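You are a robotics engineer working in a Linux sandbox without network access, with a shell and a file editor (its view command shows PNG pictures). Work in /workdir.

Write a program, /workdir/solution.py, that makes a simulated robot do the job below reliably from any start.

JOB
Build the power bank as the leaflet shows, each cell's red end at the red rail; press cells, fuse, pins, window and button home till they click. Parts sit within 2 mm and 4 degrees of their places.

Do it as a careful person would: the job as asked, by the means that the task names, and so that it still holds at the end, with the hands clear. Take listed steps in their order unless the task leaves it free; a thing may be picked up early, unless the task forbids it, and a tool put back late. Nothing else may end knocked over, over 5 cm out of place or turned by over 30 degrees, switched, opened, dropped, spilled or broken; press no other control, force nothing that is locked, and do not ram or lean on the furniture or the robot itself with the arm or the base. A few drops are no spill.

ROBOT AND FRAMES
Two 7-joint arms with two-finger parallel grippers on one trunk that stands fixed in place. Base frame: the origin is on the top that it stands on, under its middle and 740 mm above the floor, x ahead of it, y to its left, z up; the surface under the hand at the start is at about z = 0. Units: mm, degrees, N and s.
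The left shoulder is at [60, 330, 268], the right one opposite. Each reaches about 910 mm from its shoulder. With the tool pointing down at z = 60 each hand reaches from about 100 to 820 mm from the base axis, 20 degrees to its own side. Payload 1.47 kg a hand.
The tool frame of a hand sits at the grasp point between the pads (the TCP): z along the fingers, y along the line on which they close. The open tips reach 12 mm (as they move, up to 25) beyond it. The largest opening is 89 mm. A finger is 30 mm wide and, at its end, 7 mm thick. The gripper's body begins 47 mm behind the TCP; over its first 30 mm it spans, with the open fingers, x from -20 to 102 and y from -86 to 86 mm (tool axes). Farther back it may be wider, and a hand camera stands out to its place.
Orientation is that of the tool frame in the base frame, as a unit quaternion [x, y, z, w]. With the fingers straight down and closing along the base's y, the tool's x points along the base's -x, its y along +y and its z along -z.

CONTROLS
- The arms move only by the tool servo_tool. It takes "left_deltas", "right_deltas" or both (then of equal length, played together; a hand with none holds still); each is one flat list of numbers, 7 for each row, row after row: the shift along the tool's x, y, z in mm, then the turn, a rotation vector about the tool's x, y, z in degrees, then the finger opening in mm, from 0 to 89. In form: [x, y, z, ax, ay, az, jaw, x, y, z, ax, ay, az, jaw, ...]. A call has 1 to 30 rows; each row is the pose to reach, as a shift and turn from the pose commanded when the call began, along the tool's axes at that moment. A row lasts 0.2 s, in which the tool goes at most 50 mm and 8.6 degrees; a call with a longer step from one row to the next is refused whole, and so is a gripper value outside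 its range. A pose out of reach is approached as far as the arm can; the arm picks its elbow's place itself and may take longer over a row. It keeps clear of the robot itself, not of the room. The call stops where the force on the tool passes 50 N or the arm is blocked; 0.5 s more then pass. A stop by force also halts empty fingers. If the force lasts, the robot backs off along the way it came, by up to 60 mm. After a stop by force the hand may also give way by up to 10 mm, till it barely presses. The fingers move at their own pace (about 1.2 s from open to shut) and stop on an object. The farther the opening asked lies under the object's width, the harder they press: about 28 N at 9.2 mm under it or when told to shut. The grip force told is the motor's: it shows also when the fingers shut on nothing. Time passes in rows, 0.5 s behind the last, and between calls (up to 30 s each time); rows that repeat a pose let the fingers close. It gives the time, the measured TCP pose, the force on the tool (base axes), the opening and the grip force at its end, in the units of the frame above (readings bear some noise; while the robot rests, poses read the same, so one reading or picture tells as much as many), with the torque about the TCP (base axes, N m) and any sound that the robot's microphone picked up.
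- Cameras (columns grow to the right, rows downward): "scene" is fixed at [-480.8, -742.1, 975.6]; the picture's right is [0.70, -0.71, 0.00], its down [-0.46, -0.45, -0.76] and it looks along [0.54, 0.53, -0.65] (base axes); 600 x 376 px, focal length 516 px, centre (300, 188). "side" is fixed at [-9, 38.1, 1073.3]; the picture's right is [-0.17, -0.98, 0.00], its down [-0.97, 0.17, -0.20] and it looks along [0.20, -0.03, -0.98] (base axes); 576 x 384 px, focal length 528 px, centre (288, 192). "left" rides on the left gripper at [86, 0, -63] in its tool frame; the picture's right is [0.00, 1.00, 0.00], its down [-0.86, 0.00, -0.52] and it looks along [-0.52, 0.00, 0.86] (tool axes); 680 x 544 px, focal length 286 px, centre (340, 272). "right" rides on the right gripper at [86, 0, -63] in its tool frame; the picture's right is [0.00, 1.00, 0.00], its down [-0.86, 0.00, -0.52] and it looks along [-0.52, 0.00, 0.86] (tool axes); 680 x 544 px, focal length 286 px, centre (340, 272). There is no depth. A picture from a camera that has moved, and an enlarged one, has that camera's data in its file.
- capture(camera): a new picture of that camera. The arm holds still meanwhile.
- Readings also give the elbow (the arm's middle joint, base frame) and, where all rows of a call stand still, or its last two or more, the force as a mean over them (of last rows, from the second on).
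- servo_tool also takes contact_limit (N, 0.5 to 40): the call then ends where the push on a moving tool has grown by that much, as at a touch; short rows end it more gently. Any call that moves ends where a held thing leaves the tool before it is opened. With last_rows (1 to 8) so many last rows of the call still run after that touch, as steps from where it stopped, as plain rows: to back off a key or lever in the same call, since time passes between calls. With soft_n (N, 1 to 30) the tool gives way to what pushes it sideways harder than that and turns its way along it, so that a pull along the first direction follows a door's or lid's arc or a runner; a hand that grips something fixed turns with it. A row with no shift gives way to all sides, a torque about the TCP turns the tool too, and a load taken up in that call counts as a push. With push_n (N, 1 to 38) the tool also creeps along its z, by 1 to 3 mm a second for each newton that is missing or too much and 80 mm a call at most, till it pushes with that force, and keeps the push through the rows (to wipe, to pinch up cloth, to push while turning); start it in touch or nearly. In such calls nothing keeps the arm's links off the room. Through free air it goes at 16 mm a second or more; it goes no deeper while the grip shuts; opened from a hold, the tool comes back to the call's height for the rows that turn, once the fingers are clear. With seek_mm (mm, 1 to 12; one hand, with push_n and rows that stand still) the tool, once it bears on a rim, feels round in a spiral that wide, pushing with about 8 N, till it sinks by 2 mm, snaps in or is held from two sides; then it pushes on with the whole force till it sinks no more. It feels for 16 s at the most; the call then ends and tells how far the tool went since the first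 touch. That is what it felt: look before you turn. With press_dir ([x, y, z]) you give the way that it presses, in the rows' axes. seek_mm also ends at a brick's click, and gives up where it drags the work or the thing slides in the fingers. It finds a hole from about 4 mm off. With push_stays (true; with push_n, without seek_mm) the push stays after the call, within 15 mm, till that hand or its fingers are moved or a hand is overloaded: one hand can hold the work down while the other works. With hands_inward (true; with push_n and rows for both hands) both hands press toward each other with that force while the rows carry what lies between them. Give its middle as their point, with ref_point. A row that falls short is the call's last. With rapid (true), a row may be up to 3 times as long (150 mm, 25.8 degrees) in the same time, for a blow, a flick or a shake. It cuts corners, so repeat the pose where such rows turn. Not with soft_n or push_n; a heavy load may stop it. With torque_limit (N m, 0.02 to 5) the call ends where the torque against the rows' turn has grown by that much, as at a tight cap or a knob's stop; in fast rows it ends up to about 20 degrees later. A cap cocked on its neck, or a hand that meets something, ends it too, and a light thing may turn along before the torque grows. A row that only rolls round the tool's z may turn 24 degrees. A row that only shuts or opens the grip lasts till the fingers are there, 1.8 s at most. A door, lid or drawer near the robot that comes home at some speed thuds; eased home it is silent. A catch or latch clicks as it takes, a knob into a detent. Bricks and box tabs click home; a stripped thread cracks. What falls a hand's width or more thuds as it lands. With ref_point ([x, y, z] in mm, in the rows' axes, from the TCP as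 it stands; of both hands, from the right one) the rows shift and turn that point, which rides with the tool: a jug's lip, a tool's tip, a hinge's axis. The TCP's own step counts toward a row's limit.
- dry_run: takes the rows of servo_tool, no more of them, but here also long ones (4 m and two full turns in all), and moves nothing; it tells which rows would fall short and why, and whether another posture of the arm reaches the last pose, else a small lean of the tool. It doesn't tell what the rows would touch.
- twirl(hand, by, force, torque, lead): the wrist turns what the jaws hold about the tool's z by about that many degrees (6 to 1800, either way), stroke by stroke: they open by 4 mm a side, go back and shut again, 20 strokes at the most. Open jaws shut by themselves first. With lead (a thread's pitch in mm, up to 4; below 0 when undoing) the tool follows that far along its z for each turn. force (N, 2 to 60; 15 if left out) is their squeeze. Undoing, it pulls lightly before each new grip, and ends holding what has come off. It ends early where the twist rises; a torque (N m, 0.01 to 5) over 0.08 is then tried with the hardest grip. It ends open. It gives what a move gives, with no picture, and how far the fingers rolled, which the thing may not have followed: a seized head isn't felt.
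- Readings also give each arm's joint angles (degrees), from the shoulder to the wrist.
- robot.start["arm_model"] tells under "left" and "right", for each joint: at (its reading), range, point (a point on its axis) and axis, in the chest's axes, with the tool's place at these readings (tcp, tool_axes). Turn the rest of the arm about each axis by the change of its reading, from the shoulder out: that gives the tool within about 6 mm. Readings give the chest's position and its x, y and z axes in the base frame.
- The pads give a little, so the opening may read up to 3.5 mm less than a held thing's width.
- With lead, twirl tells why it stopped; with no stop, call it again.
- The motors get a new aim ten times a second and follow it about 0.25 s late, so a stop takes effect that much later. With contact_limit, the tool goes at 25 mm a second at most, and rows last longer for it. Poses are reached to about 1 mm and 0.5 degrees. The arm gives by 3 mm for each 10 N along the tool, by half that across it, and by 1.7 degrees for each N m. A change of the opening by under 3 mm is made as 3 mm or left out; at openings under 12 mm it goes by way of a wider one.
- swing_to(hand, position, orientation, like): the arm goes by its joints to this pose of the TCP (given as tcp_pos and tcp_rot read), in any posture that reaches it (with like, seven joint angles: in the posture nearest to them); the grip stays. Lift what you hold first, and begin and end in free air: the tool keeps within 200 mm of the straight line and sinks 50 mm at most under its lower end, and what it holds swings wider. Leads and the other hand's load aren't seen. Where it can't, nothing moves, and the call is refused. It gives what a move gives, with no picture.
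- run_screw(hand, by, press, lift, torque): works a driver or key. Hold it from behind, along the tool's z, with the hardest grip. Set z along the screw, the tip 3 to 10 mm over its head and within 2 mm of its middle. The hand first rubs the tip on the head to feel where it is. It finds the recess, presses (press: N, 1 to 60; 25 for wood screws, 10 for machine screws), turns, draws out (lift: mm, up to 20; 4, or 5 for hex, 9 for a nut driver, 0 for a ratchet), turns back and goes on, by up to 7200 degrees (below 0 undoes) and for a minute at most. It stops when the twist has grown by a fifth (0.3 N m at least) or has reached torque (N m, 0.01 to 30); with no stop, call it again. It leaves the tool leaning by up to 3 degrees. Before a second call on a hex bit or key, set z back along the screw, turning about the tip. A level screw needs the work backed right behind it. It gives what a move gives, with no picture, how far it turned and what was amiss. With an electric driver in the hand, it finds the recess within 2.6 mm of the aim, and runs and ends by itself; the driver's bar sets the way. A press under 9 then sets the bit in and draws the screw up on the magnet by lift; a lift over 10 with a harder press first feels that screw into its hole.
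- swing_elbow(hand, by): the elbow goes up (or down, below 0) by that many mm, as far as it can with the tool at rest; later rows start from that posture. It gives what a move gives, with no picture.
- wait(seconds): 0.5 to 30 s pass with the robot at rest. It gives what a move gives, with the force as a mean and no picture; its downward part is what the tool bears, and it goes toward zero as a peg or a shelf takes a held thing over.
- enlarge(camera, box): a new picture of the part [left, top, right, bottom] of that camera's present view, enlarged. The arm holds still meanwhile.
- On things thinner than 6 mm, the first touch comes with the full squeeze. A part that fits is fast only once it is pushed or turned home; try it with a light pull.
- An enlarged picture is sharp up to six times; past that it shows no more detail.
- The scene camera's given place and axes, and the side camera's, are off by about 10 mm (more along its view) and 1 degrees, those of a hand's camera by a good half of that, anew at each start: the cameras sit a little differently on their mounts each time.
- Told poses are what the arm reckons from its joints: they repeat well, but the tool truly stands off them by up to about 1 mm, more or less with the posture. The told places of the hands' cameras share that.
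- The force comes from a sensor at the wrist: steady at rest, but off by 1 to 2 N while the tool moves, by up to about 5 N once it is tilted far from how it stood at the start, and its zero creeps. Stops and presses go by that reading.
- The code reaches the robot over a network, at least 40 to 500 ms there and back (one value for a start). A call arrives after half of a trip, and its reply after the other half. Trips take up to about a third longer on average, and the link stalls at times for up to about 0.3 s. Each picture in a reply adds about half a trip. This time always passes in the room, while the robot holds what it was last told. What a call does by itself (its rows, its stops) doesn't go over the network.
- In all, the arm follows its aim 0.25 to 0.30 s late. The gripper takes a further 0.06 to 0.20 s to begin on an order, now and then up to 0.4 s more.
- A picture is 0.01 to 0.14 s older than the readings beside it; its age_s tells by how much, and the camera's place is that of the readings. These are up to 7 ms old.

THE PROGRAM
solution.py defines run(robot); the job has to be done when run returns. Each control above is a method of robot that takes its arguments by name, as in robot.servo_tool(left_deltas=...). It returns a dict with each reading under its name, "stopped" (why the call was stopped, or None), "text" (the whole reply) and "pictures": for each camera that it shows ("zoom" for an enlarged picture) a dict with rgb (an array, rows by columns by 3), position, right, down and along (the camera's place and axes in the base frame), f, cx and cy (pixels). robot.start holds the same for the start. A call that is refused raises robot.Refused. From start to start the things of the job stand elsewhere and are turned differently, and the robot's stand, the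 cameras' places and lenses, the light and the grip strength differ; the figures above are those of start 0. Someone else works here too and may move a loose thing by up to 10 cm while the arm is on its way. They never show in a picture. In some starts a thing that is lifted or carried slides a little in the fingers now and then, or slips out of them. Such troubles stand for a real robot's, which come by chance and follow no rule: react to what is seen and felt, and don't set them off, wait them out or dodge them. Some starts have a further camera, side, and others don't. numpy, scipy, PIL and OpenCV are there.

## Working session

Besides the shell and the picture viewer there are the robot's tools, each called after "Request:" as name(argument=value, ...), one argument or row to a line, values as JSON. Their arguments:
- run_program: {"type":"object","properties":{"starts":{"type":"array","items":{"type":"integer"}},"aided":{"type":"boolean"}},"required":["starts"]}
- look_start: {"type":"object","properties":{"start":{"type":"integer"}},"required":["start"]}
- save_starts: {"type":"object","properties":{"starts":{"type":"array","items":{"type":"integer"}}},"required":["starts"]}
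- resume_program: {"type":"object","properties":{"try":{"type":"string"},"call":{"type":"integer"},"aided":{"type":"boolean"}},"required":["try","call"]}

Start 0 reads:
clock: 0.0
left_tcp_pos: [356.1, 161.1, 333.6]
left_tcp_rot: [0.0, 1.0, -0.002, -0.001]
left_force: [0.0, 0.0, 0.0]
left_torque: [0.0, 0.0, 0.0]
left_finger_gap: 88.7
left_finger_force: 0.1
left_joint angles: [26.5, -26.9, 2.3, 125.1, 1.3, 81.7, -151.6]
left_elbow: [-17.0, 365.8, 553.0]
right_tcp_pos: [420.6, -194.4, 238.2]
right_tcp_rot: [0.001, 1.0, 0.001, 0.001]
right_force: [0.0, 0.0, 0.0]
right_torque: [0.0, 0.0, 0.0]
right_finger_gap: 88.7
right_finger_force: 0.0
right_joint angles: [81.1, -29.1, -52.5, 131.2, -24.3, 69.2, -138.5]
right_elbow: [83.1, -450.2, 540.0]
chest position: [0.2, -0.1, 268.0]
chest axes: [[1.0, -0.0004, 0.0], [0.0004, 1.0, 0.0], [0.0, 0.0, 1.0]]
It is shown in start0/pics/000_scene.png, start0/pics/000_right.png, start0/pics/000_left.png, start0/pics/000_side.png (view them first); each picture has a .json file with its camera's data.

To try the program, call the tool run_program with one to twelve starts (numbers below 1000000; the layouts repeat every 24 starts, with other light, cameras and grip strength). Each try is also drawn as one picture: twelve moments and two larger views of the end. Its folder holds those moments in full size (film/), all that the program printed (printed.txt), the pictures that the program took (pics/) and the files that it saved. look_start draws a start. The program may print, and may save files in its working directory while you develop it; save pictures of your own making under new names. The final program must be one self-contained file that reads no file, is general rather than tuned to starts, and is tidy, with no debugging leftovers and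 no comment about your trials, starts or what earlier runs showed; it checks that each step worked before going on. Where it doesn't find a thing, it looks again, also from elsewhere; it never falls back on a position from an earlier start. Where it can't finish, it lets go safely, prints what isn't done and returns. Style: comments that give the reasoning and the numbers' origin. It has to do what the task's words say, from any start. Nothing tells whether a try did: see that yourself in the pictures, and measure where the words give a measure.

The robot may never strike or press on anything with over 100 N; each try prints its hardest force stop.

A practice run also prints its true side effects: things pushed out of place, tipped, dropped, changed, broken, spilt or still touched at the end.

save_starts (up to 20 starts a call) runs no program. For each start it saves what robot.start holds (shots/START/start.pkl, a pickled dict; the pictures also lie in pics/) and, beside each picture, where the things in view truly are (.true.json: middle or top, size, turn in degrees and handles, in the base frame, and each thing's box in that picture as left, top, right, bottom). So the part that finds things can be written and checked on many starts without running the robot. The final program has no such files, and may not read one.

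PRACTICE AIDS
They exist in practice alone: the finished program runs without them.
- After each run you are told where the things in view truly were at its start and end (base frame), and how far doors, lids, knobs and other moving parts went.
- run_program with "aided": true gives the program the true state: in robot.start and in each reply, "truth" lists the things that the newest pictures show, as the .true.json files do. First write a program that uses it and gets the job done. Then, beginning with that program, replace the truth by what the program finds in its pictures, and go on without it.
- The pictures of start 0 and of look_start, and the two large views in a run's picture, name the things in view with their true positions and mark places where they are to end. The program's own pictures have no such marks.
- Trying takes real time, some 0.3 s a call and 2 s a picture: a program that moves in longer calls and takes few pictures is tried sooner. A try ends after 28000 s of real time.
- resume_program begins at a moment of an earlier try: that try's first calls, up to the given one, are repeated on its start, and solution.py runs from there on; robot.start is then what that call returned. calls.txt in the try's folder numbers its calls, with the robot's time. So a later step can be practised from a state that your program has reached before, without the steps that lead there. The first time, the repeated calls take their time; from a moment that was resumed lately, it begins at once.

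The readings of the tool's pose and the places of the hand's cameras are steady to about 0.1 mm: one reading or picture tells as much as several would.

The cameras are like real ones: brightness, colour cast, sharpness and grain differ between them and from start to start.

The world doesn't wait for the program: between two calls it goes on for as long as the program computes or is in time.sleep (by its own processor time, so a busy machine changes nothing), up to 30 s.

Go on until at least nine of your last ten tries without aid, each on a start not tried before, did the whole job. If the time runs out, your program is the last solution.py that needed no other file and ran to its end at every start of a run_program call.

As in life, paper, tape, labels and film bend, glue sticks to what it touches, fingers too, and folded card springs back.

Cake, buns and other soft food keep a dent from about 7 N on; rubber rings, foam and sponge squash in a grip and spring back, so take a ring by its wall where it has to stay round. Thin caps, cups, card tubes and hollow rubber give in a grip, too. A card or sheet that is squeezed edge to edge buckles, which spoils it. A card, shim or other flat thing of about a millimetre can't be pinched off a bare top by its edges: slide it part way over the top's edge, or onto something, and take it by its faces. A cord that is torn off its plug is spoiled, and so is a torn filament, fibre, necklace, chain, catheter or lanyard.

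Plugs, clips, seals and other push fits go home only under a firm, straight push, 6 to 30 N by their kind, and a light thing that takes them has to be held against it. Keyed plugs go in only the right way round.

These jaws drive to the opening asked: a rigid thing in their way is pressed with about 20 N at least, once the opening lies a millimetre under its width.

```bash
cd /workdir; ls -laR . | head -50; cat start0/pics/*.json; nproc; python3 -V
```

```text
.:
total 16
drwxr-xr-x  4 agent agent 4096 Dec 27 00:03 .
drwxr-xr-x 22 root  root  4096 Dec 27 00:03 ..
drwxr-xr-x  2 agent agent 4096 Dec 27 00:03 pics
drwxr-xr-x  3 agent agent 4096 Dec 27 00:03 start0

./pics:
total 8
drwxr-xr-x 2 agent agent 4096 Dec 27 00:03 .
drwxr-xr-x 4 agent agent 4096 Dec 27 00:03 ..

./start0:
total 12
drwxr-xr-x 3 agent agent 4096 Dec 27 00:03 .
drwxr-xr-x 4 agent agent 4096 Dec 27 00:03 ..
drwxr-xr-x 2 agent agent 4096 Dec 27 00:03 pics

./start0/pics:
total 1724
drwxr-xr-x 2 agent agent   4096 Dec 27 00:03 .
drwxr-xr-x 3 agent agent   4096 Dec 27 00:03 ..
-rw-r--r-- 1 agent agent    189 Jan  1  1970 000_left.json
-rw-r--r-- 1 agent agent 494553 Jan  1  1970 000_left.png
-rw-r--r-- 1 agent agent    192 Jan  1  1970 000_right.json
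-rw-r--r-- 1 agent agent 511979 Jan  1  1970 000_right.png
-rw-r--r-- 1 agent agent    197 Jan  1  1970 000_scene.json
-rw-r--r-- 1 agent agent 363874 Jan  1  1970 000_scene.png
-rw-r--r-- 1 agent agent    194 Jan  1  1970 000_side.json
-rw-r--r-- 1 agent agent 366098 Jan  1  1970 000_side.png
{"position": [269.0, 160.9, 396.2], "right": [0.0016, 1.0, -0.0027], "down": [0.8571, 0.0, 0.5151], "along": [0.5151, -0.003, -0.8571], "f": 286.4, "cx": 340.0, "cy": 272.0, "age_s": 0.131}{"position": [334.3, -194.5, 301.2], "right": [0.003, 1.0, 0.0028], "down": [0.8555, -0.0041, 0.5178], "along": [0.5178, 0.0009, -0.8555], "f": 286.4, "cx": 340.0, "cy": 272.0, "age_s": 0.132}{"position": [-480.8, -742.1, 975.6], "right": [0.7012, -0.7129, 0.0], "down": [-0.4611, -0.4536, -0.7627], "along": [0.5437, 0.5348, -0.6468], "f": 516.5, "cx": 300.0, "cy": 188.0, "age_s": 0.127}{"position": [-9.0, 38.1, 1073.3], "right": [-0.1727, -0.985, 0.0], "down": [-0.9654, 0.1693, -0.1983], "along": [0.1953, -0.0342, -0.9801], "f": 527.5, "cx": 288.0, "cy": 192.0, "age_s": 0.132}2
Python 3.13.15
```

View /workdir/start0/pics/000_scene.png

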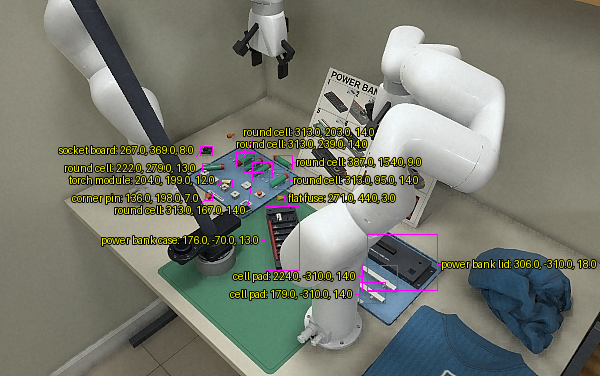

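View /workdir/start0/pics/000_right.png

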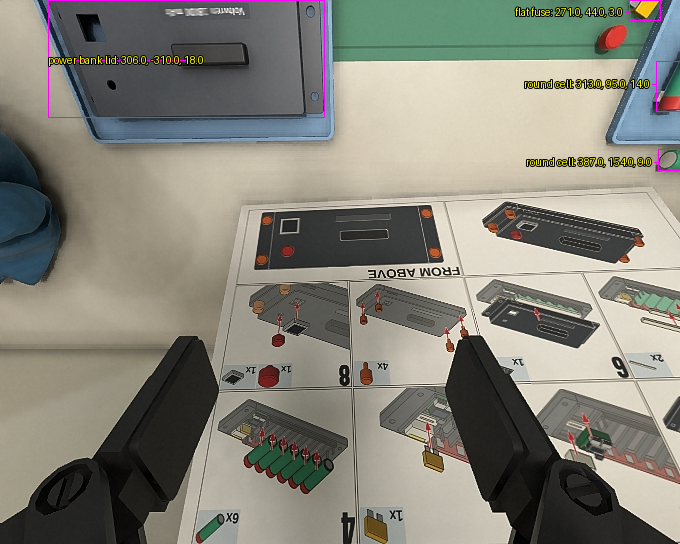

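View /workdir/start0/pics/000_left.png

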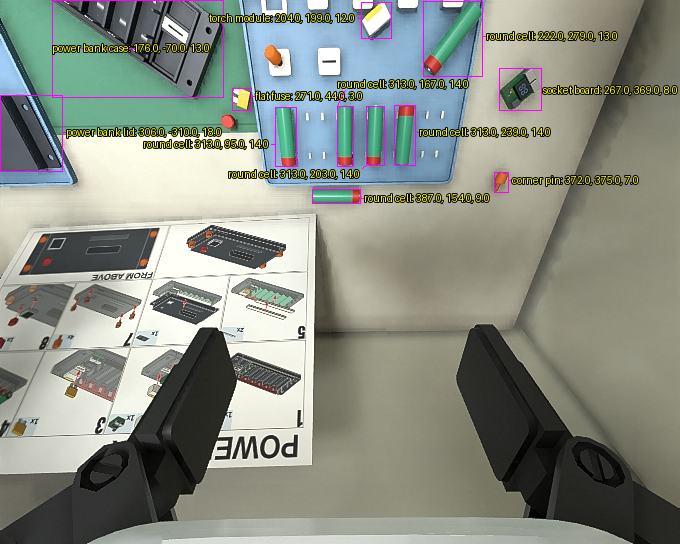

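View /workdir/start0/pics/000_side.png

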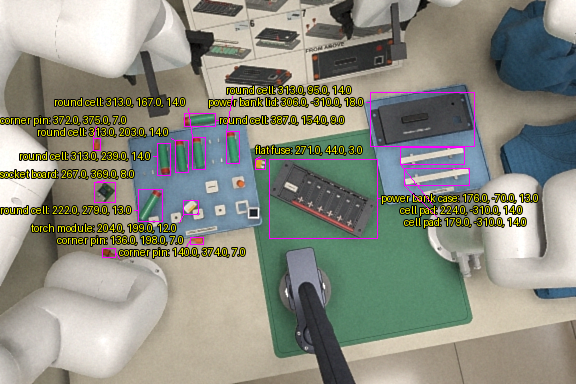

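Request:
save_starts(
  starts=[0,1,2,3,4,5,6,7,8,9,10,11],
)

```text
shots/0: start.pkl, pics/000_scene.true.json, pics/000_right.true.json, pics/000_left.true.json, pics/000_side.true.json
shots/1: start.pkl, pics/000_scene.true.json, pics/000_right.true.json, pics/000_left.true.json, pics/000_side.true.json
shots/2: start.pkl, pics/000_scene.true.json, pics/000_right.true.json, pics/000_left.true.json, pics/000_side.true.json
shots/3: start.pkl, pics/000_scene.true.json, pics/000_right.true.json, pics/000_left.true.json, pics/000_side.true.json
shots/4: start.pkl, pics/000_scene.true.json, pics/000_right.true.json, pics/000_left.true.json, pics/000_side.true.json
shots/5: start.pkl, pics/000_scene.true.json, pics/000_right.true.json, pics/000_left.true.json, pics/000_side.true.json
shots/6: start.pkl, pics/000_scene.true.json, pics/000_right.true.json, pics/000_left.true.json, pics/000_side.true.json
shots/7: start.pkl, pics/000_scene.true.json, pics/000_right.true.json, pics/000_left.true.json, pics/000_side.true.json
shots/8: start.pkl, pics/000_scene.true.json, pics/000_right.true.json, pics/000_left.true.json, pics/000_side.true.json
shots/9: start.pkl, pics/000_scene.true.json, pics/000_right.true.json, pics/000_left.true.json, pics/000_side.true.json
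shots/10: start.pkl, pics/000_scene.true.json, pics/000_right.true.json, pics/000_left.true.json, pics/000_side.true.json
shots/11: start.pkl, pics/000_scene.true.json, pics/000_right.true.json, pics/000_left.true.json, pics/000_side.true.json
```

Request:
save_starts(
  starts=[12,13,14,15,16,17,18,19,20,21,22,23],
)

```text
shots/12: start.pkl, pics/000_scene.true.json, pics/000_right.true.json, pics/000_left.true.json, pics/000_side.true.json
shots/13: start.pkl, pics/000_scene.true.json, pics/000_right.true.json, pics/000_left.true.json, pics/000_side.true.json
shots/14: start.pkl, pics/000_scene.true.json, pics/000_right.true.json, pics/000_left.true.json, pics/000_side.true.json
shots/15: start.pkl, pics/000_scene.true.json, pics/000_right.true.json, pics/000_left.true.json, pics/000_side.true.json
shots/16: start.pkl, pics/000_scene.true.json, pics/000_right.true.json, pics/000_left.true.json, pics/000_side.true.json
shots/17: start.pkl, pics/000_scene.true.json, pics/000_right.true.json, pics/000_left.true.json, pics/000_side.true.json
shots/18: start.pkl, pics/000_scene.true.json, pics/000_right.true.json, pics/000_left.true.json, pics/000_side.true.json
shots/19: start.pkl, pics/000_scene.true.json, pics/000_right.true.json, pics/000_left.true.json, pics/000_side.true.json
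shots/20: start.pkl, pics/000_scene.true.json, pics/000_right.true.json, pics/000_left.true.json, pics/000_side.true.json
shots/21: start.pkl, pics/000_scene.true.json, pics/000_right.true.json, pics/000_left.true.json, pics/000_side.true.json
shots/22: start.pkl, pics/000_scene.true.json, pics/000_right.true.json, pics/000_left.true.json, pics/000_side.true.json
shots/23: start.pkl, pics/000_scene.true.json, pics/000_right.true.json, pics/000_left.true.json, pics/000_side.true.json
```

```bash
cd /workdir; ls -R shots/0; cat shots/0/pics/000_side.true.json; python3 -c "
import pickle
s=pickle.load(open('shots/0/start.pkl','rb'))
for k,v in s.items():
    if k=='pictures':
        for c,p in v.items(): print(c,{a:(b.shape if a=='rgb' else b) for a,b in p.items()})
    else: print(k,':',v)
"
```

```text
shots/0:
pics
start.pkl

shots/0/pics:
000_left.json
000_left.png
000_left.true.json
000_right.json
000_right.png
000_right.true.json
000_scene.json
000_scene.png
000_scene.true.json
000_side.json
000_side.png
000_side.true.json
{"time_s": 0.0, "things": [{"name": "power bank case", "centre": [176.0, -70.0, 13.0], "size": [208.0, 82.0, 25.0], "yaw": 54.0, "tilt": 0, "foot_top_z": [0.0, 25.0], "box": [269, 159, 377, 238]}, {"name": "socket board", "centre": [267.0, 369.0, 8.0], "size": [26.0, 32.0, 15.0], "yaw": -138.0, "tilt": 0, "foot_top_z": [0.0, 15.0], "box": [94, 182, 115, 202]}, {"name": "torch module", "centre": [204.0, 199.0, 12.0], "size": [26.0, 16.0, 15.0], "yaw": 125.0, "tilt": 0, "foot_top_z": [4.0, 19.0], "box": [183, 200, 198, 214]}, {"name": "cell pad", "centre": [224.0, -310.0, 14.0], "size": [134.0, 12.0, 5.0], "yaw": -90.0, "tilt": 0, "foot_top_z": [11.0, 16.0], "box": [400, 147, 464, 164]}, {"name": "cell pad", "centre": [179.0, -310.0, 14.0], "size":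 [134.0, 12.0, 5.0], "yaw": -90.0, "tilt": 0, "foot_top_z": [11.0, 16.0], "box": [404, 168, 469, 185]}, {"name": "power bank lid", "centre": [306.0, -310.0, 18.0], "size": [208.0, 82.0, 27.0], "yaw": -90.0, "tilt": 0, "foot_top_z": [4.0, 31.0], "box": [370, 92, 474, 146]}, {"name": "flat fuse", "centre": [271.0, 44.0, 3.0], "size": [19.0, 5.0, 19.0], "yaw": 157.0, "tilt": 90, "foot_top_z": [0.0, 5.0], "box": [255, 159, 265, 169]}, {"name": "round cell", "centre": [222.0, 279.0, 13.0], "size": [18.0, 65.0, 18.0], "yaw": -128.0, "tilt": 11, "foot_top_z": [2.0, 24.0], "box": [138, 189, 162, 221]}, {"name": "round cell", "centre": [313.0, 239.0, 14.0], "size": [18.0, 65.0, 18.0], "yaw": 90.0, "tilt": 0, "foot_top_z": [5.0, 23.0], "box": [157, 143, 170, 175]}, {"name": "round cell", "centre": [313.0, 203.0, 14.0], "size": [18.0, 65.0, 18.0], "yaw": -90.0, "tilt": 0, "foot_top_z": [5.0, 23.0], "box": [175, 140, 188, 172]}, {"name": "round cell", "centre": [313.0, 167.0, 14.0], "size": [18.0, 65.0, 18.0], "yaw": -90.0, "tilt": 0, "foot_top_z": [5.0, 23.0], "box": [192, 137, 205, 169]}, {"name": "round cell", "centre": [387.0, 154.0, 9.0], "size": [18.0, 65.0, 18.0], "yaw": -1.0, "tilt": 34, "foot_top_z": [-4.0, 22.0], "box": [184, 113, 215, 126]}, {"name": "round cell", "centre": [313.0, 95.0, 14.0], "size": [18.0, 65.0, 18.0], "yaw": -90.0, "tilt": 0, "foot_top_z": [5.0, 23.0], "box": [226, 131, 239, 163]}, {"name": "corner pin", "centre": [372.0, 375.0, 7.0], "size": [14.0, 14.0, 25.0], "yaw": 74.0, "tilt": 90, "foot_top_z": [0.0, 14.0], "box": [93, 138, 100, 150]}, {"name": "corner pin", "centre": [140.0, 374.0, 7.0], "size": [14.0, 14.0, 25.0], "yaw": -119.0, "tilt": 90, "foot_top_z": [0.0, 14.0], "box": [102, 248, 115, 257]}, {"name": "corner pin", "centre": [136.0, 198.0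, 7.0], "size": [14.0, 14.0, 25.0], "yaw": 167.0, "tilt": 90, "foot_top_z": [-3.0, 16.0], "box": [190, 237, 203, 244]}]}stopped : None
text : clock: 0.0
left_tcp_pos: [356.1, 161.1, 333.6]
left_tcp_rot: [0.0, 1.0, -0.002, -0.001]
left_force: [0.0, 0.0, 0.0]
left_torque: [0.0, 0.0, 0.0]
left_finger_gap: 88.7
left_finger_force: 0.1
left_joint angles: [26.5, -26.9, 2.3, 125.1, 1.3, 81.7, -151.6]
left_elbow: [-17.0, 365.8, 553.0]
right_tcp_pos: [420.6, -194.4, 238.2]
right_tcp_rot: [0.001, 1.0, 0.001, 0.001]
right_force: [0.0, 0.0, 0.0]
right_torque: [0.0, 0.0, 0.0]
right_finger_gap: 88.7
right_finger_force: 0.0
right_joint angles: [81.1, -29.1, -52.5, 131.2, -24.3, 69.2, -138.5]
right_elbow: [83.1, -450.2, 540.0]
chest position: [0.2, -0.1, 268.0]
chest axes: [[1.0, -0.0004, 0.0], [0.0004, 1.0, 0.0], [0.0, 0.0, 1.0]]
clock : 0.0
left_tcp_pos : [356.1, 161.1, 333.6]
left_tcp_rot : [0.0, 1.0, -0.002, -0.001]
left_force : [0.0, 0.0, 0.0]
left_torque : [0.0, 0.0, 0.0]
left_finger_gap : 88.7
left_finger_force : 0.1
left_joint angles : [26.5, -26.9, 2.3, 125.1, 1.3, 81.7, -151.6]
left_elbow : [-17.0, 365.8, 553.0]
right_tcp_pos : [420.6, -194.4, 238.2]
right_tcp_rot : [0.001, 1.0, 0.001, 0.001]
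right_force : [0.0, 0.0, 0.0]
right_torque : [0.0, 0.0, 0.0]
right_finger_gap : 88.7
right_finger_force : 0.0
right_joint angles : [81.1, -29.1, -52.5, 131.2, -24.3, 69.2, -138.5]
right_elbow : [83.1, -450.2, 540.0]
chest position : [0.2, -0.1, 268.0]
chest axes : [[1.0, -0.0004, 0.0], [0.0004, 1.0, 0.0], [0.0, 0.0, 1.0]]
scene {'position': array([-480.8, -742.1,  975.6]), 'right': array([ 0.7012, -0.7129,  0.    ]), 'down': array([-0.4611, -0.4536, -0.7627]), 'along': array([ 0.5437,  0.5348, -0.6468]), 'f': 516.5, 'cx': 300.0, 'cy': 188.0, 'age_s': 0.127, 'rgb': (376, 600, 3)}
right {'position': array([ 334.3, -194.5,  301.2]), 'right': array([0.003 , 1.    , 0.0028]), 'down': array([ 0.8555, -0.0041,  0.5178]), 'along': array([ 0.5178,  0.0009, -0.8555]), 'f': 286.4, 'cx': 340.0, 'cy': 272.0, 'age_s': 0.132, 'rgb': (544, 680, 3)}
left {'position': array([269. , 160.9, 396.2]), 'right': array([ 0.0016,  1.    , -0.0027]), 'down': array([0.8571, 0.    , 0.5151]), 'along': array([ 0.5151, -0.003 , -0.8571]), 'f': 286.4, 'cx': 340.0, 'cy': 272.0, 'age_s': 0.131, 'rgb': (544, 680, 3)}
side {'position': array([  -9. ,   38.1, 1073.3]), 'right': array([-0.1727, -0.985 ,  0.    ]), 'down': array([-0.9654,  0.1693, -0.1983]), 'along': array([ 0.1953, -0.0342, -0.9801]), 'f': 527.5, 'cx': 288.0, 'cy': 192.0, 'age_s': 0.132, 'rgb': (384, 576, 3)}
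arm_model : {'left': {'at': [26.5, -26.85, 2.33, 125.11, 1.3, 81.73, -151.59], 'range': [[-175.0, 175.0], [-116.0, 118.0], [-175.0, 175.0], [-3.0, 181.0], [-175.0, 175.0], [-95.0, 178.0], [-175.0, 175.0]], 'point': [[60.0, 330.0, 0.0], [60.0, 330.0, 0.0], [-58.4, 389.0, 261.4], [-17.5, 366.3, 285.1], [289.7, 198.3, 312.5], [289.7, 198.3, 312.5], [356.3, 161.9, 215.5]], 'axis': [[0.0, 0.0, -1.0], [0.4461, 0.895, 0.0], [0.4043, -0.2015, -0.8922], [0.4783, 0.878, 0.0184], [-0.8703, 0.4711, 0.144], [0.4755, 0.8797, -0.004], [0.0021, 0.0035, 1.0]], 'slides': [False, False, False, False, False, False, False], 'tcp': [356.0, 161.3, 65.7], 'tool_axes': [[-1.0, -0.0003, 0.0021], [-0.0003, 1.0, -0.0035], [-0.0021, -0.0035, -1.0]]}, 'right': {'at': [81.08, -29.11, -52.49, 131.2, -24.3, 69.23, -138.48], 'range': [[-175.0, 175.0], [-116.0, 118.0], [-175.0, 175.0], [-3.0, 181.0], [-175.0, 175.0], [-95.0, 178.0], [-175.0, 175.0]], 'point': [[60.0, -330.0, 0.0], [60.0, -330.0, 0.0], [37.9, -470.8, 256.0], [83.4, -449.7, 271.6], [363.4, -245.0, 216.9], [363.4, -245.0, 216.9], [420.5, -194.5, 120.0]], 'axis': [[0.0, 0.0, 1.0], [-0.9879, 0.155, 0.0], [-0.0754, -0.4806, 0.8737], [-0.4942, 0.779, 0.3859], [0.7013, 0.6195, -0.3526], [-0.6618, 0.7497, 0.0008], [0.0011, 0.002, -1.0]], 'slides': [False, False, False, False, False, False, False], 'tcp': [420.6, -194.2, -29.8], 'tool_axes': [[-1.0, 0.0014, -0.0011], [0.0014, 1.0, 0.002], [0.0011, 0.002, -1.0]]}}
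```

```bash
cd /workdir; cat > truth.py <<'E'
import json,glob,sys
for s in range(24):
    seen={}
    for f in glob.glob(f'shots/{s}/pics/*.true.json'):
        for t in json.load(open(f))['things']:
            seen[(t['name'],tuple(t['centre']))]=t
    print('== start',s, [f.split('_')[-1][:-4] for f in glob.glob(f'shots/{s}/pics/*.png')])
    for k in sorted(seen):
        t=seen[k]; print('  ',t['name'],t['centre'],t['size'],'yaw',t['yaw'],'tilt',t['tilt'],t['foot_top_z'],{a:b for a,b in t.items() if a not in('name','centre','size','yaw','tilt','foot_top_z','box')} or '')
E
python3 truth.py | head -190
python3 -c "
from PIL import Image
ims=[]
for s in range(24):
    import os
    f=f'shots/{s}/pics/000_side.png'
    ims.append(Image.open(f).convert('RGB').resize((576,384)) if os.path.exists(f) else Image.open(f'shots/{s}/pics/000_scene.png').convert('RGB').resize((576,384)))
for k in range(4):
    W=Image.new('RGB',(576*3,384*2))
    for i in range(6): W.paste(ims[k*6+i],((i%3)*576,(i//3)*384))
    W.save(f'/tmp/m{k}.png')
"
```

```text
== start 0 ['scene', 'left', 'right', 'side']
   cell pad [179.0, -310.0, 14.0] [134.0, 12.0, 5.0] yaw -90.0 tilt 0 [11.0, 16.0] 
   cell pad [224.0, -310.0, 14.0] [134.0, 12.0, 5.0] yaw -90.0 tilt 0 [11.0, 16.0] 
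   corner pin [136.0, 198.0, 7.0] [14.0, 14.0, 25.0] yaw 167.0 tilt 90 [-3.0, 16.0] 
   corner pin [140.0, 374.0, 7.0] [14.0, 14.0, 25.0] yaw -119.0 tilt 90 [0.0, 14.0] 
   corner pin [372.0, 375.0, 7.0] [14.0, 14.0, 25.0] yaw 74.0 tilt 90 [0.0, 14.0] 
   flat fuse [271.0, 44.0, 3.0] [19.0, 5.0, 19.0] yaw 157.0 tilt 90 [0.0, 5.0] 
   power bank case [176.0, -70.0, 13.0] [208.0, 82.0, 25.0] yaw 54.0 tilt 0 [0.0, 25.0] 
   power bank lid [306.0, -310.0, 18.0] [208.0, 82.0, 27.0] yaw -90.0 tilt 0 [4.0, 31.0] 
   round cell [222.0, 279.0, 13.0] [18.0, 65.0, 18.0] yaw -128.0 tilt 11 [2.0, 24.0] 
   round cell [313.0, 95.0, 14.0] [18.0, 65.0, 18.0] yaw -90.0 tilt 0 [5.0, 23.0] 
   round cell [313.0, 167.0, 14.0] [18.0, 65.0, 18.0] yaw -90.0 tilt 0 [5.0, 23.0] 
   round cell [313.0, 203.0, 14.0] [18.0, 65.0, 18.0] yaw -90.0 tilt 0 [5.0, 23.0] 
   round cell [313.0, 239.0, 14.0] [18.0, 65.0, 18.0] yaw 90.0 tilt 0 [5.0, 23.0] 
   round cell [387.0, 154.0, 9.0] [18.0, 65.0, 18.0] yaw -1.0 tilt 34 [-4.0, 22.0] 
   socket board [267.0, 369.0, 8.0] [26.0, 32.0, 15.0] yaw -138.0 tilt 0 [0.0, 15.0] 
   torch module [204.0, 199.0, 12.0] [26.0, 16.0, 15.0] yaw 125.0 tilt 0 [4.0, 19.0] 
== start 1 ['scene', 'left', 'right', 'side']
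   cell pad [183.0, -312.0, 14.0] [134.0, 12.0, 5.0] yaw -90.0 tilt 0 [11.0, 16.0] 
   cell pad [228.0, -312.0, 14.0] [134.0, 12.0, 5.0] yaw -90.0 tilt 0 [11.0, 16.0] 
   corner pin [140.0, 204.0, 10.0] [14.0, 14.0, 25.0] yaw 144.0 tilt 113 [-2.0, 23.0] 
   corner pin [253.0, 164.0, 11.0] [14.0, 14.0, 25.0] yaw 172.0 tilt 90 [4.0, 18.0] 
   corner pin [261.0, 359.0, 7.0] [14.0, 14.0, 25.0] yaw 88.0 tilt 90 [-1.0, 15.0] 
   flat fuse [272.0, 6.0, 3.0] [19.0, 5.0, 19.0] yaw 108.0 tilt 90 [0.0, 5.0] 
   power bank case [197.0, -123.0, 13.0] [208.0, 82.0, 25.0] yaw -8.0 tilt 0 [0.0, 25.0] 
   power bank lid [310.0, -312.0, 18.0] [208.0, 82.0, 27.0] yaw -90.0 tilt 0 [4.0, 31.0] 
   round cell [313.0, 95.0, 14.0] [18.0, 65.0, 18.0] yaw -90.0 tilt 0 [5.0, 23.0] 
   round cell [313.0, 131.0, 14.0] [18.0, 65.0, 18.0] yaw 90.0 tilt 0 [5.0, 23.0] 
   round cell [313.0, 167.0, 14.0] [18.0, 65.0, 18.0] yaw -90.0 tilt 0 [5.0, 23.0] 
   round cell [313.0, 203.0, 14.0] [18.0, 65.0, 18.0] yaw -90.0 tilt 0 [5.0, 23.0] 
   round cell [313.0, 275.0, 14.0] [18.0, 65.0, 18.0] yaw -90.0 tilt 0 [5.0, 23.0] 
   round cell [340.0, 331.0, 9.0] [18.0, 65.0, 18.0] yaw 73.0 tilt 0 [0.0, 18.0] 
   socket board [171.0, 393.0, 8.0] [26.0, 32.0, 15.0] yaw -129.0 tilt 0 [0.0, 15.0] 
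   torch module [216.0, 266.0, 12.0] [26.0, 16.0, 15.0] yaw 81.0 tilt 0 [4.0, 19.0] 
== start 2 ['scene', 'left', 'right', 'side']
   cell pad [191.0, -307.0, 14.0] [134.0, 12.0, 5.0] yaw -89.0 tilt 0 [11.0, 16.0] 
   cell pad [236.0, -306.0, 14.0] [134.0, 12.0, 5.0] yaw -89.0 tilt 0 [11.0, 16.0] 
   corner pin [180.0, 295.0, 11.0] [14.0, 14.0, 25.0] yaw 131.0 tilt 90 [4.0, 18.0] 
   corner pin [187.0, 275.0, 18.0] [14.0, 14.0, 25.0] yaw -125.0 tilt 0 [5.0, 30.0] 
   corner pin [216.0, 305.0, 11.0] [14.0, 14.0, 25.0] yaw -89.0 tilt 93 [4.0, 19.0] 
   flat fuse [292.0, -56.0, 3.0] [19.0, 5.0, 19.0] yaw -19.0 tilt 90 [0.0, 5.0] 
   power bank case [213.0, -70.0, 13.0] [208.0, 82.0, 25.0] yaw -90.0 tilt 0 [0.0, 25.0] 
   power bank lid [318.0, -304.0, 18.0] [208.0, 82.0, 27.0] yaw -89.0 tilt 0 [4.0, 31.0] 
   round cell [313.0, 95.0, 14.0] [18.0, 65.0, 18.0] yaw -90.0 tilt 0 [5.0, 23.0] 
   round cell [313.0, 131.0, 14.0] [18.0, 65.0, 18.0] yaw 90.0 tilt 0 [5.0, 23.0] 
   round cell [313.0, 167.0, 14.0] [18.0, 65.0, 18.0] yaw -90.0 tilt 0 [5.0, 23.0] 
   round cell [313.0, 203.0, 14.0] [18.0, 65.0, 18.0] yaw -90.0 tilt 0 [5.0, 23.0] 
   round cell [313.0, 239.0, 14.0] [18.0, 65.0, 18.0] yaw 90.0 tilt 0 [5.0, 23.0] 
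   round cell [335.0, 386.0, 9.0] [18.0, 65.0, 18.0] yaw 168.0 tilt 0 [0.0, 18.0] 
   socket board [193.0, 397.0, 8.0] [26.0, 32.0, 15.0] yaw -101.0 tilt 0 [0.0, 15.0] 
   torch module [238.0, 350.0, 8.0] [26.0, 16.0, 15.0] yaw 31.0 tilt 0 [0.0, 15.0] 
== start 3 ['scene', 'left', 'right', 'side']
   cell pad [183.0, -312.0, 14.0] [134.0, 12.0, 5.0] yaw -90.0 tilt 0 [11.0, 16.0] 
   cell pad [228.0, -312.0, 14.0] [134.0, 12.0, 5.0] yaw -90.0 tilt 0 [11.0, 16.0] 
   corner pin [150.0, 297.0, 11.0] [14.0, 14.0, 25.0] yaw -52.0 tilt 93 [3.0, 20.0] 
   corner pin [227.0, 318.0, 7.0] [14.0, 14.0, 25.0] yaw 89.0 tilt 90 [-1.0, 15.0] 
   corner pin [359.0, 245.0, 11.0] [14.0, 14.0, 25.0] yaw 173.0 tilt 91 [4.0, 18.0] 
   flat fuse [291.0, -34.0, 3.0] [19.0, 5.0, 19.0] yaw -92.0 tilt 90 [0.0, 5.0] 
   power bank case [192.0, -67.0, 13.0] [208.0, 82.0, 25.0] yaw -105.0 tilt 0 [0.0, 25.0] 
   power bank lid [310.0, -312.0, 18.0] [208.0, 82.0, 27.0] yaw -90.0 tilt 0 [4.0, 31.0] 
   round cell [275.0, 398.0, 9.0] [18.0, 65.0, 18.0] yaw 4.0 tilt 0 [0.0, 18.0] 
   round cell [313.0, 95.0, 14.0] [18.0, 65.0, 18.0] yaw -90.0 tilt 0 [5.0, 23.0] 
   round cell [313.0, 131.0, 14.0] [18.0, 65.0, 18.0] yaw 90.0 tilt 0 [5.0, 23.0] 
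   round cell [313.0, 167.0, 14.0] [18.0, 65.0, 18.0] yaw -90.0 tilt 0 [5.0, 23.0] 
   round cell [313.0, 203.0, 14.0] [18.0, 65.0, 18.0] yaw -90.0 tilt 0 [5.0, 23.0] 
   round cell [387.0, 363.0, 9.0] [18.0, 65.0, 18.0] yaw -37.0 tilt 0 [0.0, 18.0] 
   socket board [238.0, 256.0, 12.0] [26.0, 32.0, 15.0] yaw 39.0 tilt 0 [4.0, 19.0] 
   torch module [178.0, 352.0, 8.0] [26.0, 16.0, 15.0] yaw 17.0 tilt 0 [0.0, 15.0] 
== start 4 ['scene', 'left', 'right', 'side']
   cell pad [183.0, -312.0, 14.0] [134.0, 12.0, 5.0] yaw -90.0 tilt 0 [11.0, 16.0] 
   cell pad [228.0, -312.0, 14.0] [134.0, 12.0, 5.0] yaw -90.0 tilt 0 [11.0, 16.0] 
   corner pin [137.0, 194.0, 9.0] [14.0, 14.0, 25.0] yaw 155.0 tilt 105 [-3.0, 22.0] 
   corner pin [195.0, 293.0, 11.0] [14.0, 14.0, 25.0] yaw -106.0 tilt 90 [1.0, 20.0] 
   corner pin [336.0, 343.0, 7.0] [14.0, 14.0, 25.0] yaw 158.0 tilt 90 [0.0, 14.0] 
   flat fuse [197.0, 162.0, 7.0] [19.0, 5.0, 19.0] yaw -39.0 tilt 90 [4.0, 9.0] 
   power bank case [200.0, -73.0, 13.0] [208.0, 82.0, 25.0] yaw -91.0 tilt 0 [0.0, 25.0] 
   power bank lid [310.0, -312.0, 18.0] [208.0, 82.0, 27.0] yaw -90.0 tilt 0 [4.0, 31.0] 
   round cell [252.0, 407.0, 9.0] [18.0, 65.0, 18.0] yaw 126.0 tilt 0 [0.0, 18.0] 
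   round cell [313.0, 95.0, 14.0] [18.0, 65.0, 18.0] yaw -90.0 tilt 0 [5.0, 23.0] 
   round cell [313.0, 131.0, 14.0] [18.0, 65.0, 18.0] yaw 90.0 tilt 0 [5.0, 23.0] 
   round cell [313.0, 167.0, 14.0] [18.0, 65.0, 18.0] yaw -90.0 tilt 0 [5.0, 23.0] 
   round cell [313.0, 203.0, 14.0] [18.0, 65.0, 18.0] yaw -90.0 tilt 0 [5.0, 23.0] 
   round cell [313.0, 239.0, 14.0] [18.0, 65.0, 18.0] yaw 90.0 tilt 0 [5.0, 23.0] 
   socket board [385.0, 387.0, 8.0] [26.0, 32.0, 15.0] yaw -53.0 tilt 0 [0.0, 15.0] 
   torch module [238.0, 210.0, 12.0] [26.0, 16.0, 15.0] yaw -90.0 tilt 0 [4.0, 19.0] 
== start 5 ['scene', 'left', 'right', 'side']
   cell pad [183.0, -312.0, 14.0] [134.0, 12.0, 5.0] yaw -90.0 tilt 0 [11.0, 16.0] 
   cell pad [228.0, -312.0, 14.0] [134.0, 12.0, 5.0] yaw -90.0 tilt 0 [11.0, 16.0] 
   corner pin [202.0, 359.0, 7.0] [14.0, 14.0, 25.0] yaw -8.0 tilt 90 [-1.0, 14.0] 
   corner pin [287.0, 257.0, 11.0] [14.0, 14.0, 25.0] yaw -119.0 tilt 89 [3.0, 18.0] 
   corner pin [332.0, 327.0, 7.0] [14.0, 14.0, 25.0] yaw -29.0 tilt 90 [0.0, 14.0] 
   flat fuse [243.0, 148.0, 15.0] [19.0, 5.0, 19.0] yaw -90.0 tilt 0 [6.0, 24.0] 
   power bank case [192.0, -70.0, 13.0] [208.0, 82.0, 25.0] yaw -90.0 tilt 0 [0.0, 25.0] 
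   power bank lid [310.0, -312.0, 18.0] [208.0, 82.0, 27.0] yaw -90.0 tilt 0 [4.0, 31.0] 
   round cell [194.0, 423.0, 9.0] [18.0, 65.0, 18.0] yaw 151.0 tilt 0 [0.0, 18.0] 
   round cell [318.0, 93.0, 14.0] [18.0, 65.0, 18.0] yaw -90.0 tilt 0 [5.0, 23.0] 
   round cell [318.0, 129.0, 14.0] [18.0, 65.0, 18.0] yaw 90.0 tilt 0 [5.0, 23.0] 
   round cell [318.0, 165.0, 14.0] [18.0, 65.0, 18.0] yaw -90.0 tilt 0 [5.0, 23.0] 
   round cell [318.0, 201.0, 14.0] [18.0, 65.0, 18.0] yaw -90.0 tilt 0 [5.0, 23.0] 
   round cell [356.0, 267.0, 13.0] [18.0, 65.0, 18.0] yaw -11.0 tilt 0 [4.0, 22.0] 
   socket board [375.0, 376.0, 8.0] [26.0, 32.0, 15.0] yaw 36.0 tilt 0 [0.0, 15.0] 
   torch module [243.0, 208.0, 12.0] [26.0, 16.0, 15.0] yaw -90.0 tilt 0 [4.0, 19.0] 
== start 6 ['scene', 'left', 'right', 'side']
   cell pad [183.0, -312.0, 14.0] [134.0, 12.0, 5.0] yaw -90.0 tilt 0 [11.0, 16.0] 
   cell pad [228.0, -312.0, 14.0] [134.0, 12.0, 5.0] yaw -90.0 tilt 0 [11.0, 16.0] 
   corner pin [160.0, 229.0, 11.0] [14.0, 14.0, 25.0] yaw -42.0 tilt 90 [3.0, 19.0] 
   corner pin [186.0, 140.0, 18.0] [14.0, 14.0, 25.0] yaw -90.0 tilt 0 [5.0, 30.0] 
   corner pin [203.0, 204.0, 11.0] [14.0, 14.0, 25.0] yaw 20.0 tilt 90 [3.0, 19.0] 
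   flat fuse [266.0, 157.0, 7.0] [19.0, 5.0, 19.0] yaw -73.0 tilt 90 [4.0, 9.0] 
   power bank case [179.0, -65.0, 13.0] [208.0, 82.0, 25.0] yaw 91.0 tilt 0 [0.0, 25.0] 
   power bank lid [310.0, -312.0, 18.0] [208.0, 82.0, 27.0] yaw -90.0 tilt 0 [4.0, 31.0] 
   round cell [308.0, 381.0, 9.0] [18.0, 65.0, 18.0] yaw -38.0 tilt 0 [0.0, 18.0] 
   round cell [313.0, 95.0, 14.0] [18.0, 65.0, 18.0] yaw -90.0 tilt 0 [5.0, 23.0] 
   round cell [313.0, 167.0, 14.0] [18.0, 65.0, 18.0] yaw -90.0 tilt 0 [5.0, 23.0] 
   round cell [313.0, 203.0, 14.0] [18.0, 65.0, 18.0] yaw -90.0 tilt 0 [5.0, 23.0] 
   round cell [313.0, 275.0, 14.0] [18.0, 65.0, 18.0] yaw -90.0 tilt 0 [5.0, 23.0] 
   round cell [401.0, 144.0, 9.0] [18.0, 65.0, 18.0] yaw -171.0 tilt 94 [-1.0, 19.0] 
   socket board [234.0, 407.0, 8.0] [26.0, 32.0, 15.0] yaw -142.0 tilt 0 [0.0, 15.0] 
   torch module [384.0, 318.0, 9.0] [26.0, 16.0, 15.0] yaw -103.0 tilt 16 [0.0, 19.0] 
== start 7 ['scene', 'left', 'right', 'side']
   cell pad [183.0, -312.0, 14.0] [134.0, 12.0, 5.0] yaw -90.0 tilt 0 [11.0, 16.0] 
   cell pad [228.0, -312.0, 14.0] [134.0, 12.0, 5.0] yaw -90.0 tilt 0 [11.0, 16.0] 
   corner pin [211.0, 257.0, 11.0] [14.0, 14.0, 25.0] yaw 143.0 tilt 90 [3.0, 19.0] 
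   corner pin [253.0, 246.0, 11.0] [14.0, 14.0, 25.0] yaw 76.0 tilt 90 [3.0, 19.0] 
   corner pin [303.0, 357.0, 7.0] [14.0, 14.0, 25.0] yaw 114.0 tilt 90 [0.0, 14.0] 
   flat fuse [273.0, -1.0, 3.0] [19.0, 5.0, 19.0] yaw 44.0 tilt 90 [0.0, 5.0] 
   power bank case [174.0, -76.0, 13.0] [208.0, 82.0, 25.0] yaw -91.0 tilt 0 [0.0, 25.0] 
   power bank lid [310.0, -312.0, 18.0] [208.0, 82.0, 27.0] yaw -90.0 tilt 0 [4.0, 31.0] 
   round cell [269.0, 295.0, 13.0] [18.0, 65.0, 18.0] yaw -94.0 tilt 11 [2.0, 24.0] 
   round cell [313.0, 95.0, 14.0] [18.0, 65.0, 18.0] yaw -90.0 tilt 0 [5.0, 23.0] 
   round cell [313.0, 131.0, 14.0] [18.0, 65.0, 18.0] yaw 90.0 tilt 0 [5.0, 23.0] 
   round cell [313.0, 167.0, 14.0] [18.0, 65.0, 18.0] yaw -90.0 tilt 0 [5.0, 23.0] 
   round cell [313.0, 203.0, 14.0] [18.0, 65.0, 18.0] yaw -90.0 tilt 0 [5.0, 23.0] 
   round cell [313.0, 239.0, 14.0] [18.0, 65.0, 18.0] yaw 90.0 tilt 0 [5.0, 23.0] 
   socket board [185.0, 380.0, 8.0] [26.0, 32.0, 15.0] yaw -158.0 tilt 0 [0.0, 15.0] 
   torch module [254.0, 371.0, 8.0] [26.0, 16.0, 15.0] yaw -162.0 tilt 0 [0.0, 15.0] 
== start 8 ['scene', 'left', 'right', 'side']
   cell pad [183.0, -312.0, 14.0] [134.0, 12.0, 5.0] yaw -90.0 tilt 0 [11.0, 16.0] 
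   cell pad [228.0, -312.0, 14.0] [134.0, 12.0, 5.0] yaw -90.0 tilt 0 [11.0, 16.0] 
   corner pin [251.0, 296.0, 11.0] [14.0, 14.0, 25.0] yaw -147.0 tilt 90 [3.0, 19.0] 
   corner pin [367.0, 188.0, 11.0] [14.0, 14.0, 25.0] yaw -122.0 tilt 93 [3.0, 20.0] 
   corner pin [390.0, 266.0, 7.0] [14.0, 14.0, 25.0] yaw 70.0 tilt 90 [0.0, 14.0] 
   flat fuse [213.0, 104.0, 7.0] [19.0, 5.0, 19.0] yaw -34.0 tilt 90 [4.0, 9.0] 
   power bank case [173.0, -72.0, 13.0] [208.0, 82.0, 25.0] yaw 111.0 tilt 0 [0.0, 25.0] 
   power bank lid [310.0, -312.0, 18.0] [208.0, 82.0, 27.0] yaw -90.0 tilt 0 [4.0, 31.0] 
   round cell [280.0, 368.0, 9.0] [18.0, 65.0, 18.0] yaw 166.0 tilt 0 [0.0, 18.0] 
   round cell [299.0, 257.0, 14.0] [18.0, 65.0, 18.0] yaw 90.0 tilt 11 [2.0, 26.0] 
   round cell [313.0, 95.0, 14.0] [18.0, 65.0, 18.0] yaw -90.0 tilt 0 [5.0, 23.0] 
   round cell [313.0, 131.0, 14.0] [18.0, 65.0, 18.0] yaw 90.0 tilt 0 [5.0, 23.0] 
   round cell [313.0, 167.0, 14.0] [18.0, 65.0, 18.0] yaw -90.0 tilt 0 [5.0, 23.0] 
   round cell [313.0, 203.0, 14.0] [18.0, 65.0, 18.0] yaw -90.0 tilt 0 [5.0, 23.0] 
   socket board [243.0, 191.0, 12.0] [26.0, 32.0, 15.0] yaw 110.0 tilt 0 [4.0, 19.0] 
   torch module [154.0, 349.0, 8.0] [26.0, 16.0, 15.0] yaw -47.0 tilt 0 [0.0, 15.0] 
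== start 9 ['scene', 'left', 'right', 'side']
   cell pad [183.0, -312.0, 14.0] [134.0, 12.0, 5.0] yaw -90.0 tilt 0 [11.0, 16.0] 
   cell pad [228.0, -312.0, 14.0] [134.0, 12.0, 5.0] yaw -90.0 tilt 0 [11.0, 16.0] 
   corner pin [133.0, 225.0, 7.0] [14.0, 14.0, 25.0] yaw -4.0 tilt 90 [0.0, 14.0] 
   corner pin [172.0, 235.0, 11.0] [14.0, 14.0, 25.0] yaw -25.0 tilt 90 [4.0, 18.0] 
   corner pin [340.0, 243.0, 11.0] [14.0, 14.0, 25.0] yaw -161.0 tilt 93 [3.0, 20.0] 
   flat fuse [248.0, 145.0, 15.0] [19.0, 5.0, 19.0] yaw -88.0 tilt 0 [6.0, 24.0] 
   power bank case [213.0, -70.0, 13.0] [208.0, 82.0, 25.0] yaw -90.0 tilt 0 [0.0, 25.0] 
   power bank lid [310.0, -312.0, 18.0] [208.0, 82.0, 27.0] yaw -90.0 tilt 0 [4.0, 31.0] 
   round cell [304.0, 365.0, 9.0] [18.0, 65.0, 18.0] yaw -78.0 tilt 0 [0.0, 18.0] 
   round cell [320.0, 272.0, 14.0] [18.0, 65.0, 18.0] yaw -88.0 tilt 0 [5.0, 23.0] 
   round cell [322.0, 200.0, 14.0] [18.0, 65.0, 18.0] yaw -88.0 tilt 0 [5.0, 23.0] 
   round cell [323.0, 164.0, 14.0] [18.0, 65.0, 18.0] yaw -88.0 tilt 0 [5.0, 23.0] 
   round cell [324.0, 128.0, 14.0] [18.0, 65.0, 18.0] yaw 92.0 tilt 0 [5.0, 23.0] 
   round cell [325.0, 92.0, 14.0] [18.0, 65.0, 18.0] yaw -88.0 tilt 0 [5.0, 23.0] 
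   socket board [233.0, 195.0, 12.0] [26.0, 32.0, 15.0] yaw -174.0 tilt 0 [4.0, 19.0] 
   torch module [221.0, 352.0, 8.0] [26.0, 16.0, 15.0] yaw 180.0 tilt 0 [0.0, 15.0] 
== start 10 ['scene', 'left', 'right', 'side']
   cell pad [183.0, -312.0, 14.0] [134.0, 12.0, 5.0] yaw -90.0 tilt 0 [11.0, 16.0] 
   cell pad [228.0, -312.0, 14.0] [134.0, 12.0, 5.0] yaw -90.0 tilt 0 [11.0, 16.0] 
   corner pin [251.0, 220.0, 11.0] [14.0, 14.0, 25.0] yaw -151.0 tilt 90 [3.0, 19.0] 
   corner pin [253.0, 169.0, 11.0] [14.0, 14.0, 25.0] yaw 26.0 tilt 90 [1.0, 20.0] 
   corner pin [394.0, 242.0, 7.0] [14.0, 14.0, 25.0] yaw 81.0 tilt 90 [-3.0, 16.0] 
   flat fuse [301.0, -4.0, 3.0] [19.0, 5.0, 19.0] yaw -134.0 tilt 90 [0.0, 5.0] 
   power bank case [198.0, -94.0, 13.0] [208.0, 82.0, 25.0] yaw -5.0 tilt 0 [0.0, 25.0] 
   power bank lid [310.0, -312.0, 18.0] [208.0, 82.0, 27.0] yaw -90.0 tilt 0 [4.0, 31.0] 
   round cell [249.0, 383.0, 9.0] [18.0, 65.0, 18.0] yaw -84.0 tilt 0 [0.0, 18.0] 
   round cell [313.0, 95.0, 14.0] [18.0, 65.0, 18.0] yaw -90.0 tilt 0 [5.0, 23.0] 
   round cell [313.0, 167.0, 14.0] [18.0, 65.0, 18.0] yaw -90.0 tilt 0 [5.0, 23.0] 
   round cell [313.0, 203.0, 14.0] [18.0, 65.0, 18.0] yaw -90.0 tilt 0 [5.0, 23.0] 
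   round cell [313.0, 239.0, 14.0] [18.0, 65.0, 18.0] yaw 90.0 tilt 0 [5.0, 23.0] 
   round cell [409.0, 137.0, 9.0] [18.0, 65.0, 18.0] yaw -177.0 tilt 159 [-3.0, 21.0] 
   socket board [315.0, 381.0, 8.0] [26.0, 32.0, 15.0] yaw 170.0 tilt 0 [0.0, 15.0] 
   torch module [162.0, 324.0, 8.0] [26.0, 16.0, 15.0] yaw -147.0 tilt 0 [0.0, 15.0] 
== start 11 ['scene', 'left', 'right', 'side']
   cell pad [183.0, -312.0, 14.0] [134.0, 12.0, 5.0] yaw -90.0 tilt 0 [11.0, 16.0] 
   cell pad [228.0, -312.0, 14.0] [134.0, 12.0, 5.0] yaw -90.0 tilt 0 [11.0, 16.0] Traceback (most recent call last):
  File "/workdir/truth.py", line 9, in <module>
    t=seen[k]; print('  ',t['name'],t['centre'],t['size'],'yaw',t['yaw'],'tilt',t['tilt'],t['foot_top_z'],{a:b for a,b in t.items() if a not in('name','centre','size','yaw','tilt','foot_top_z','box')} or '')
               ~~~~~^^^^^^^^^^^^^^^^^^^^^^^^^^^^^^^^^^^^^^^^^^^^^^^^^^^^^^^^^^^^^^^^^^^^^^^^^^^^^^^^^^^^^^^^^^^^^^^^^^^^^^^^^^^^^^^^^^^^^^^^^^^^^^^^^^^^^^^^^^^^^^^^^^^^^^^^^^^^^^^^^^^^^^^^^^^^^^^^^^^^^^^^^^^
BrokenPipeError: [Errno 32] Broken pipe
```

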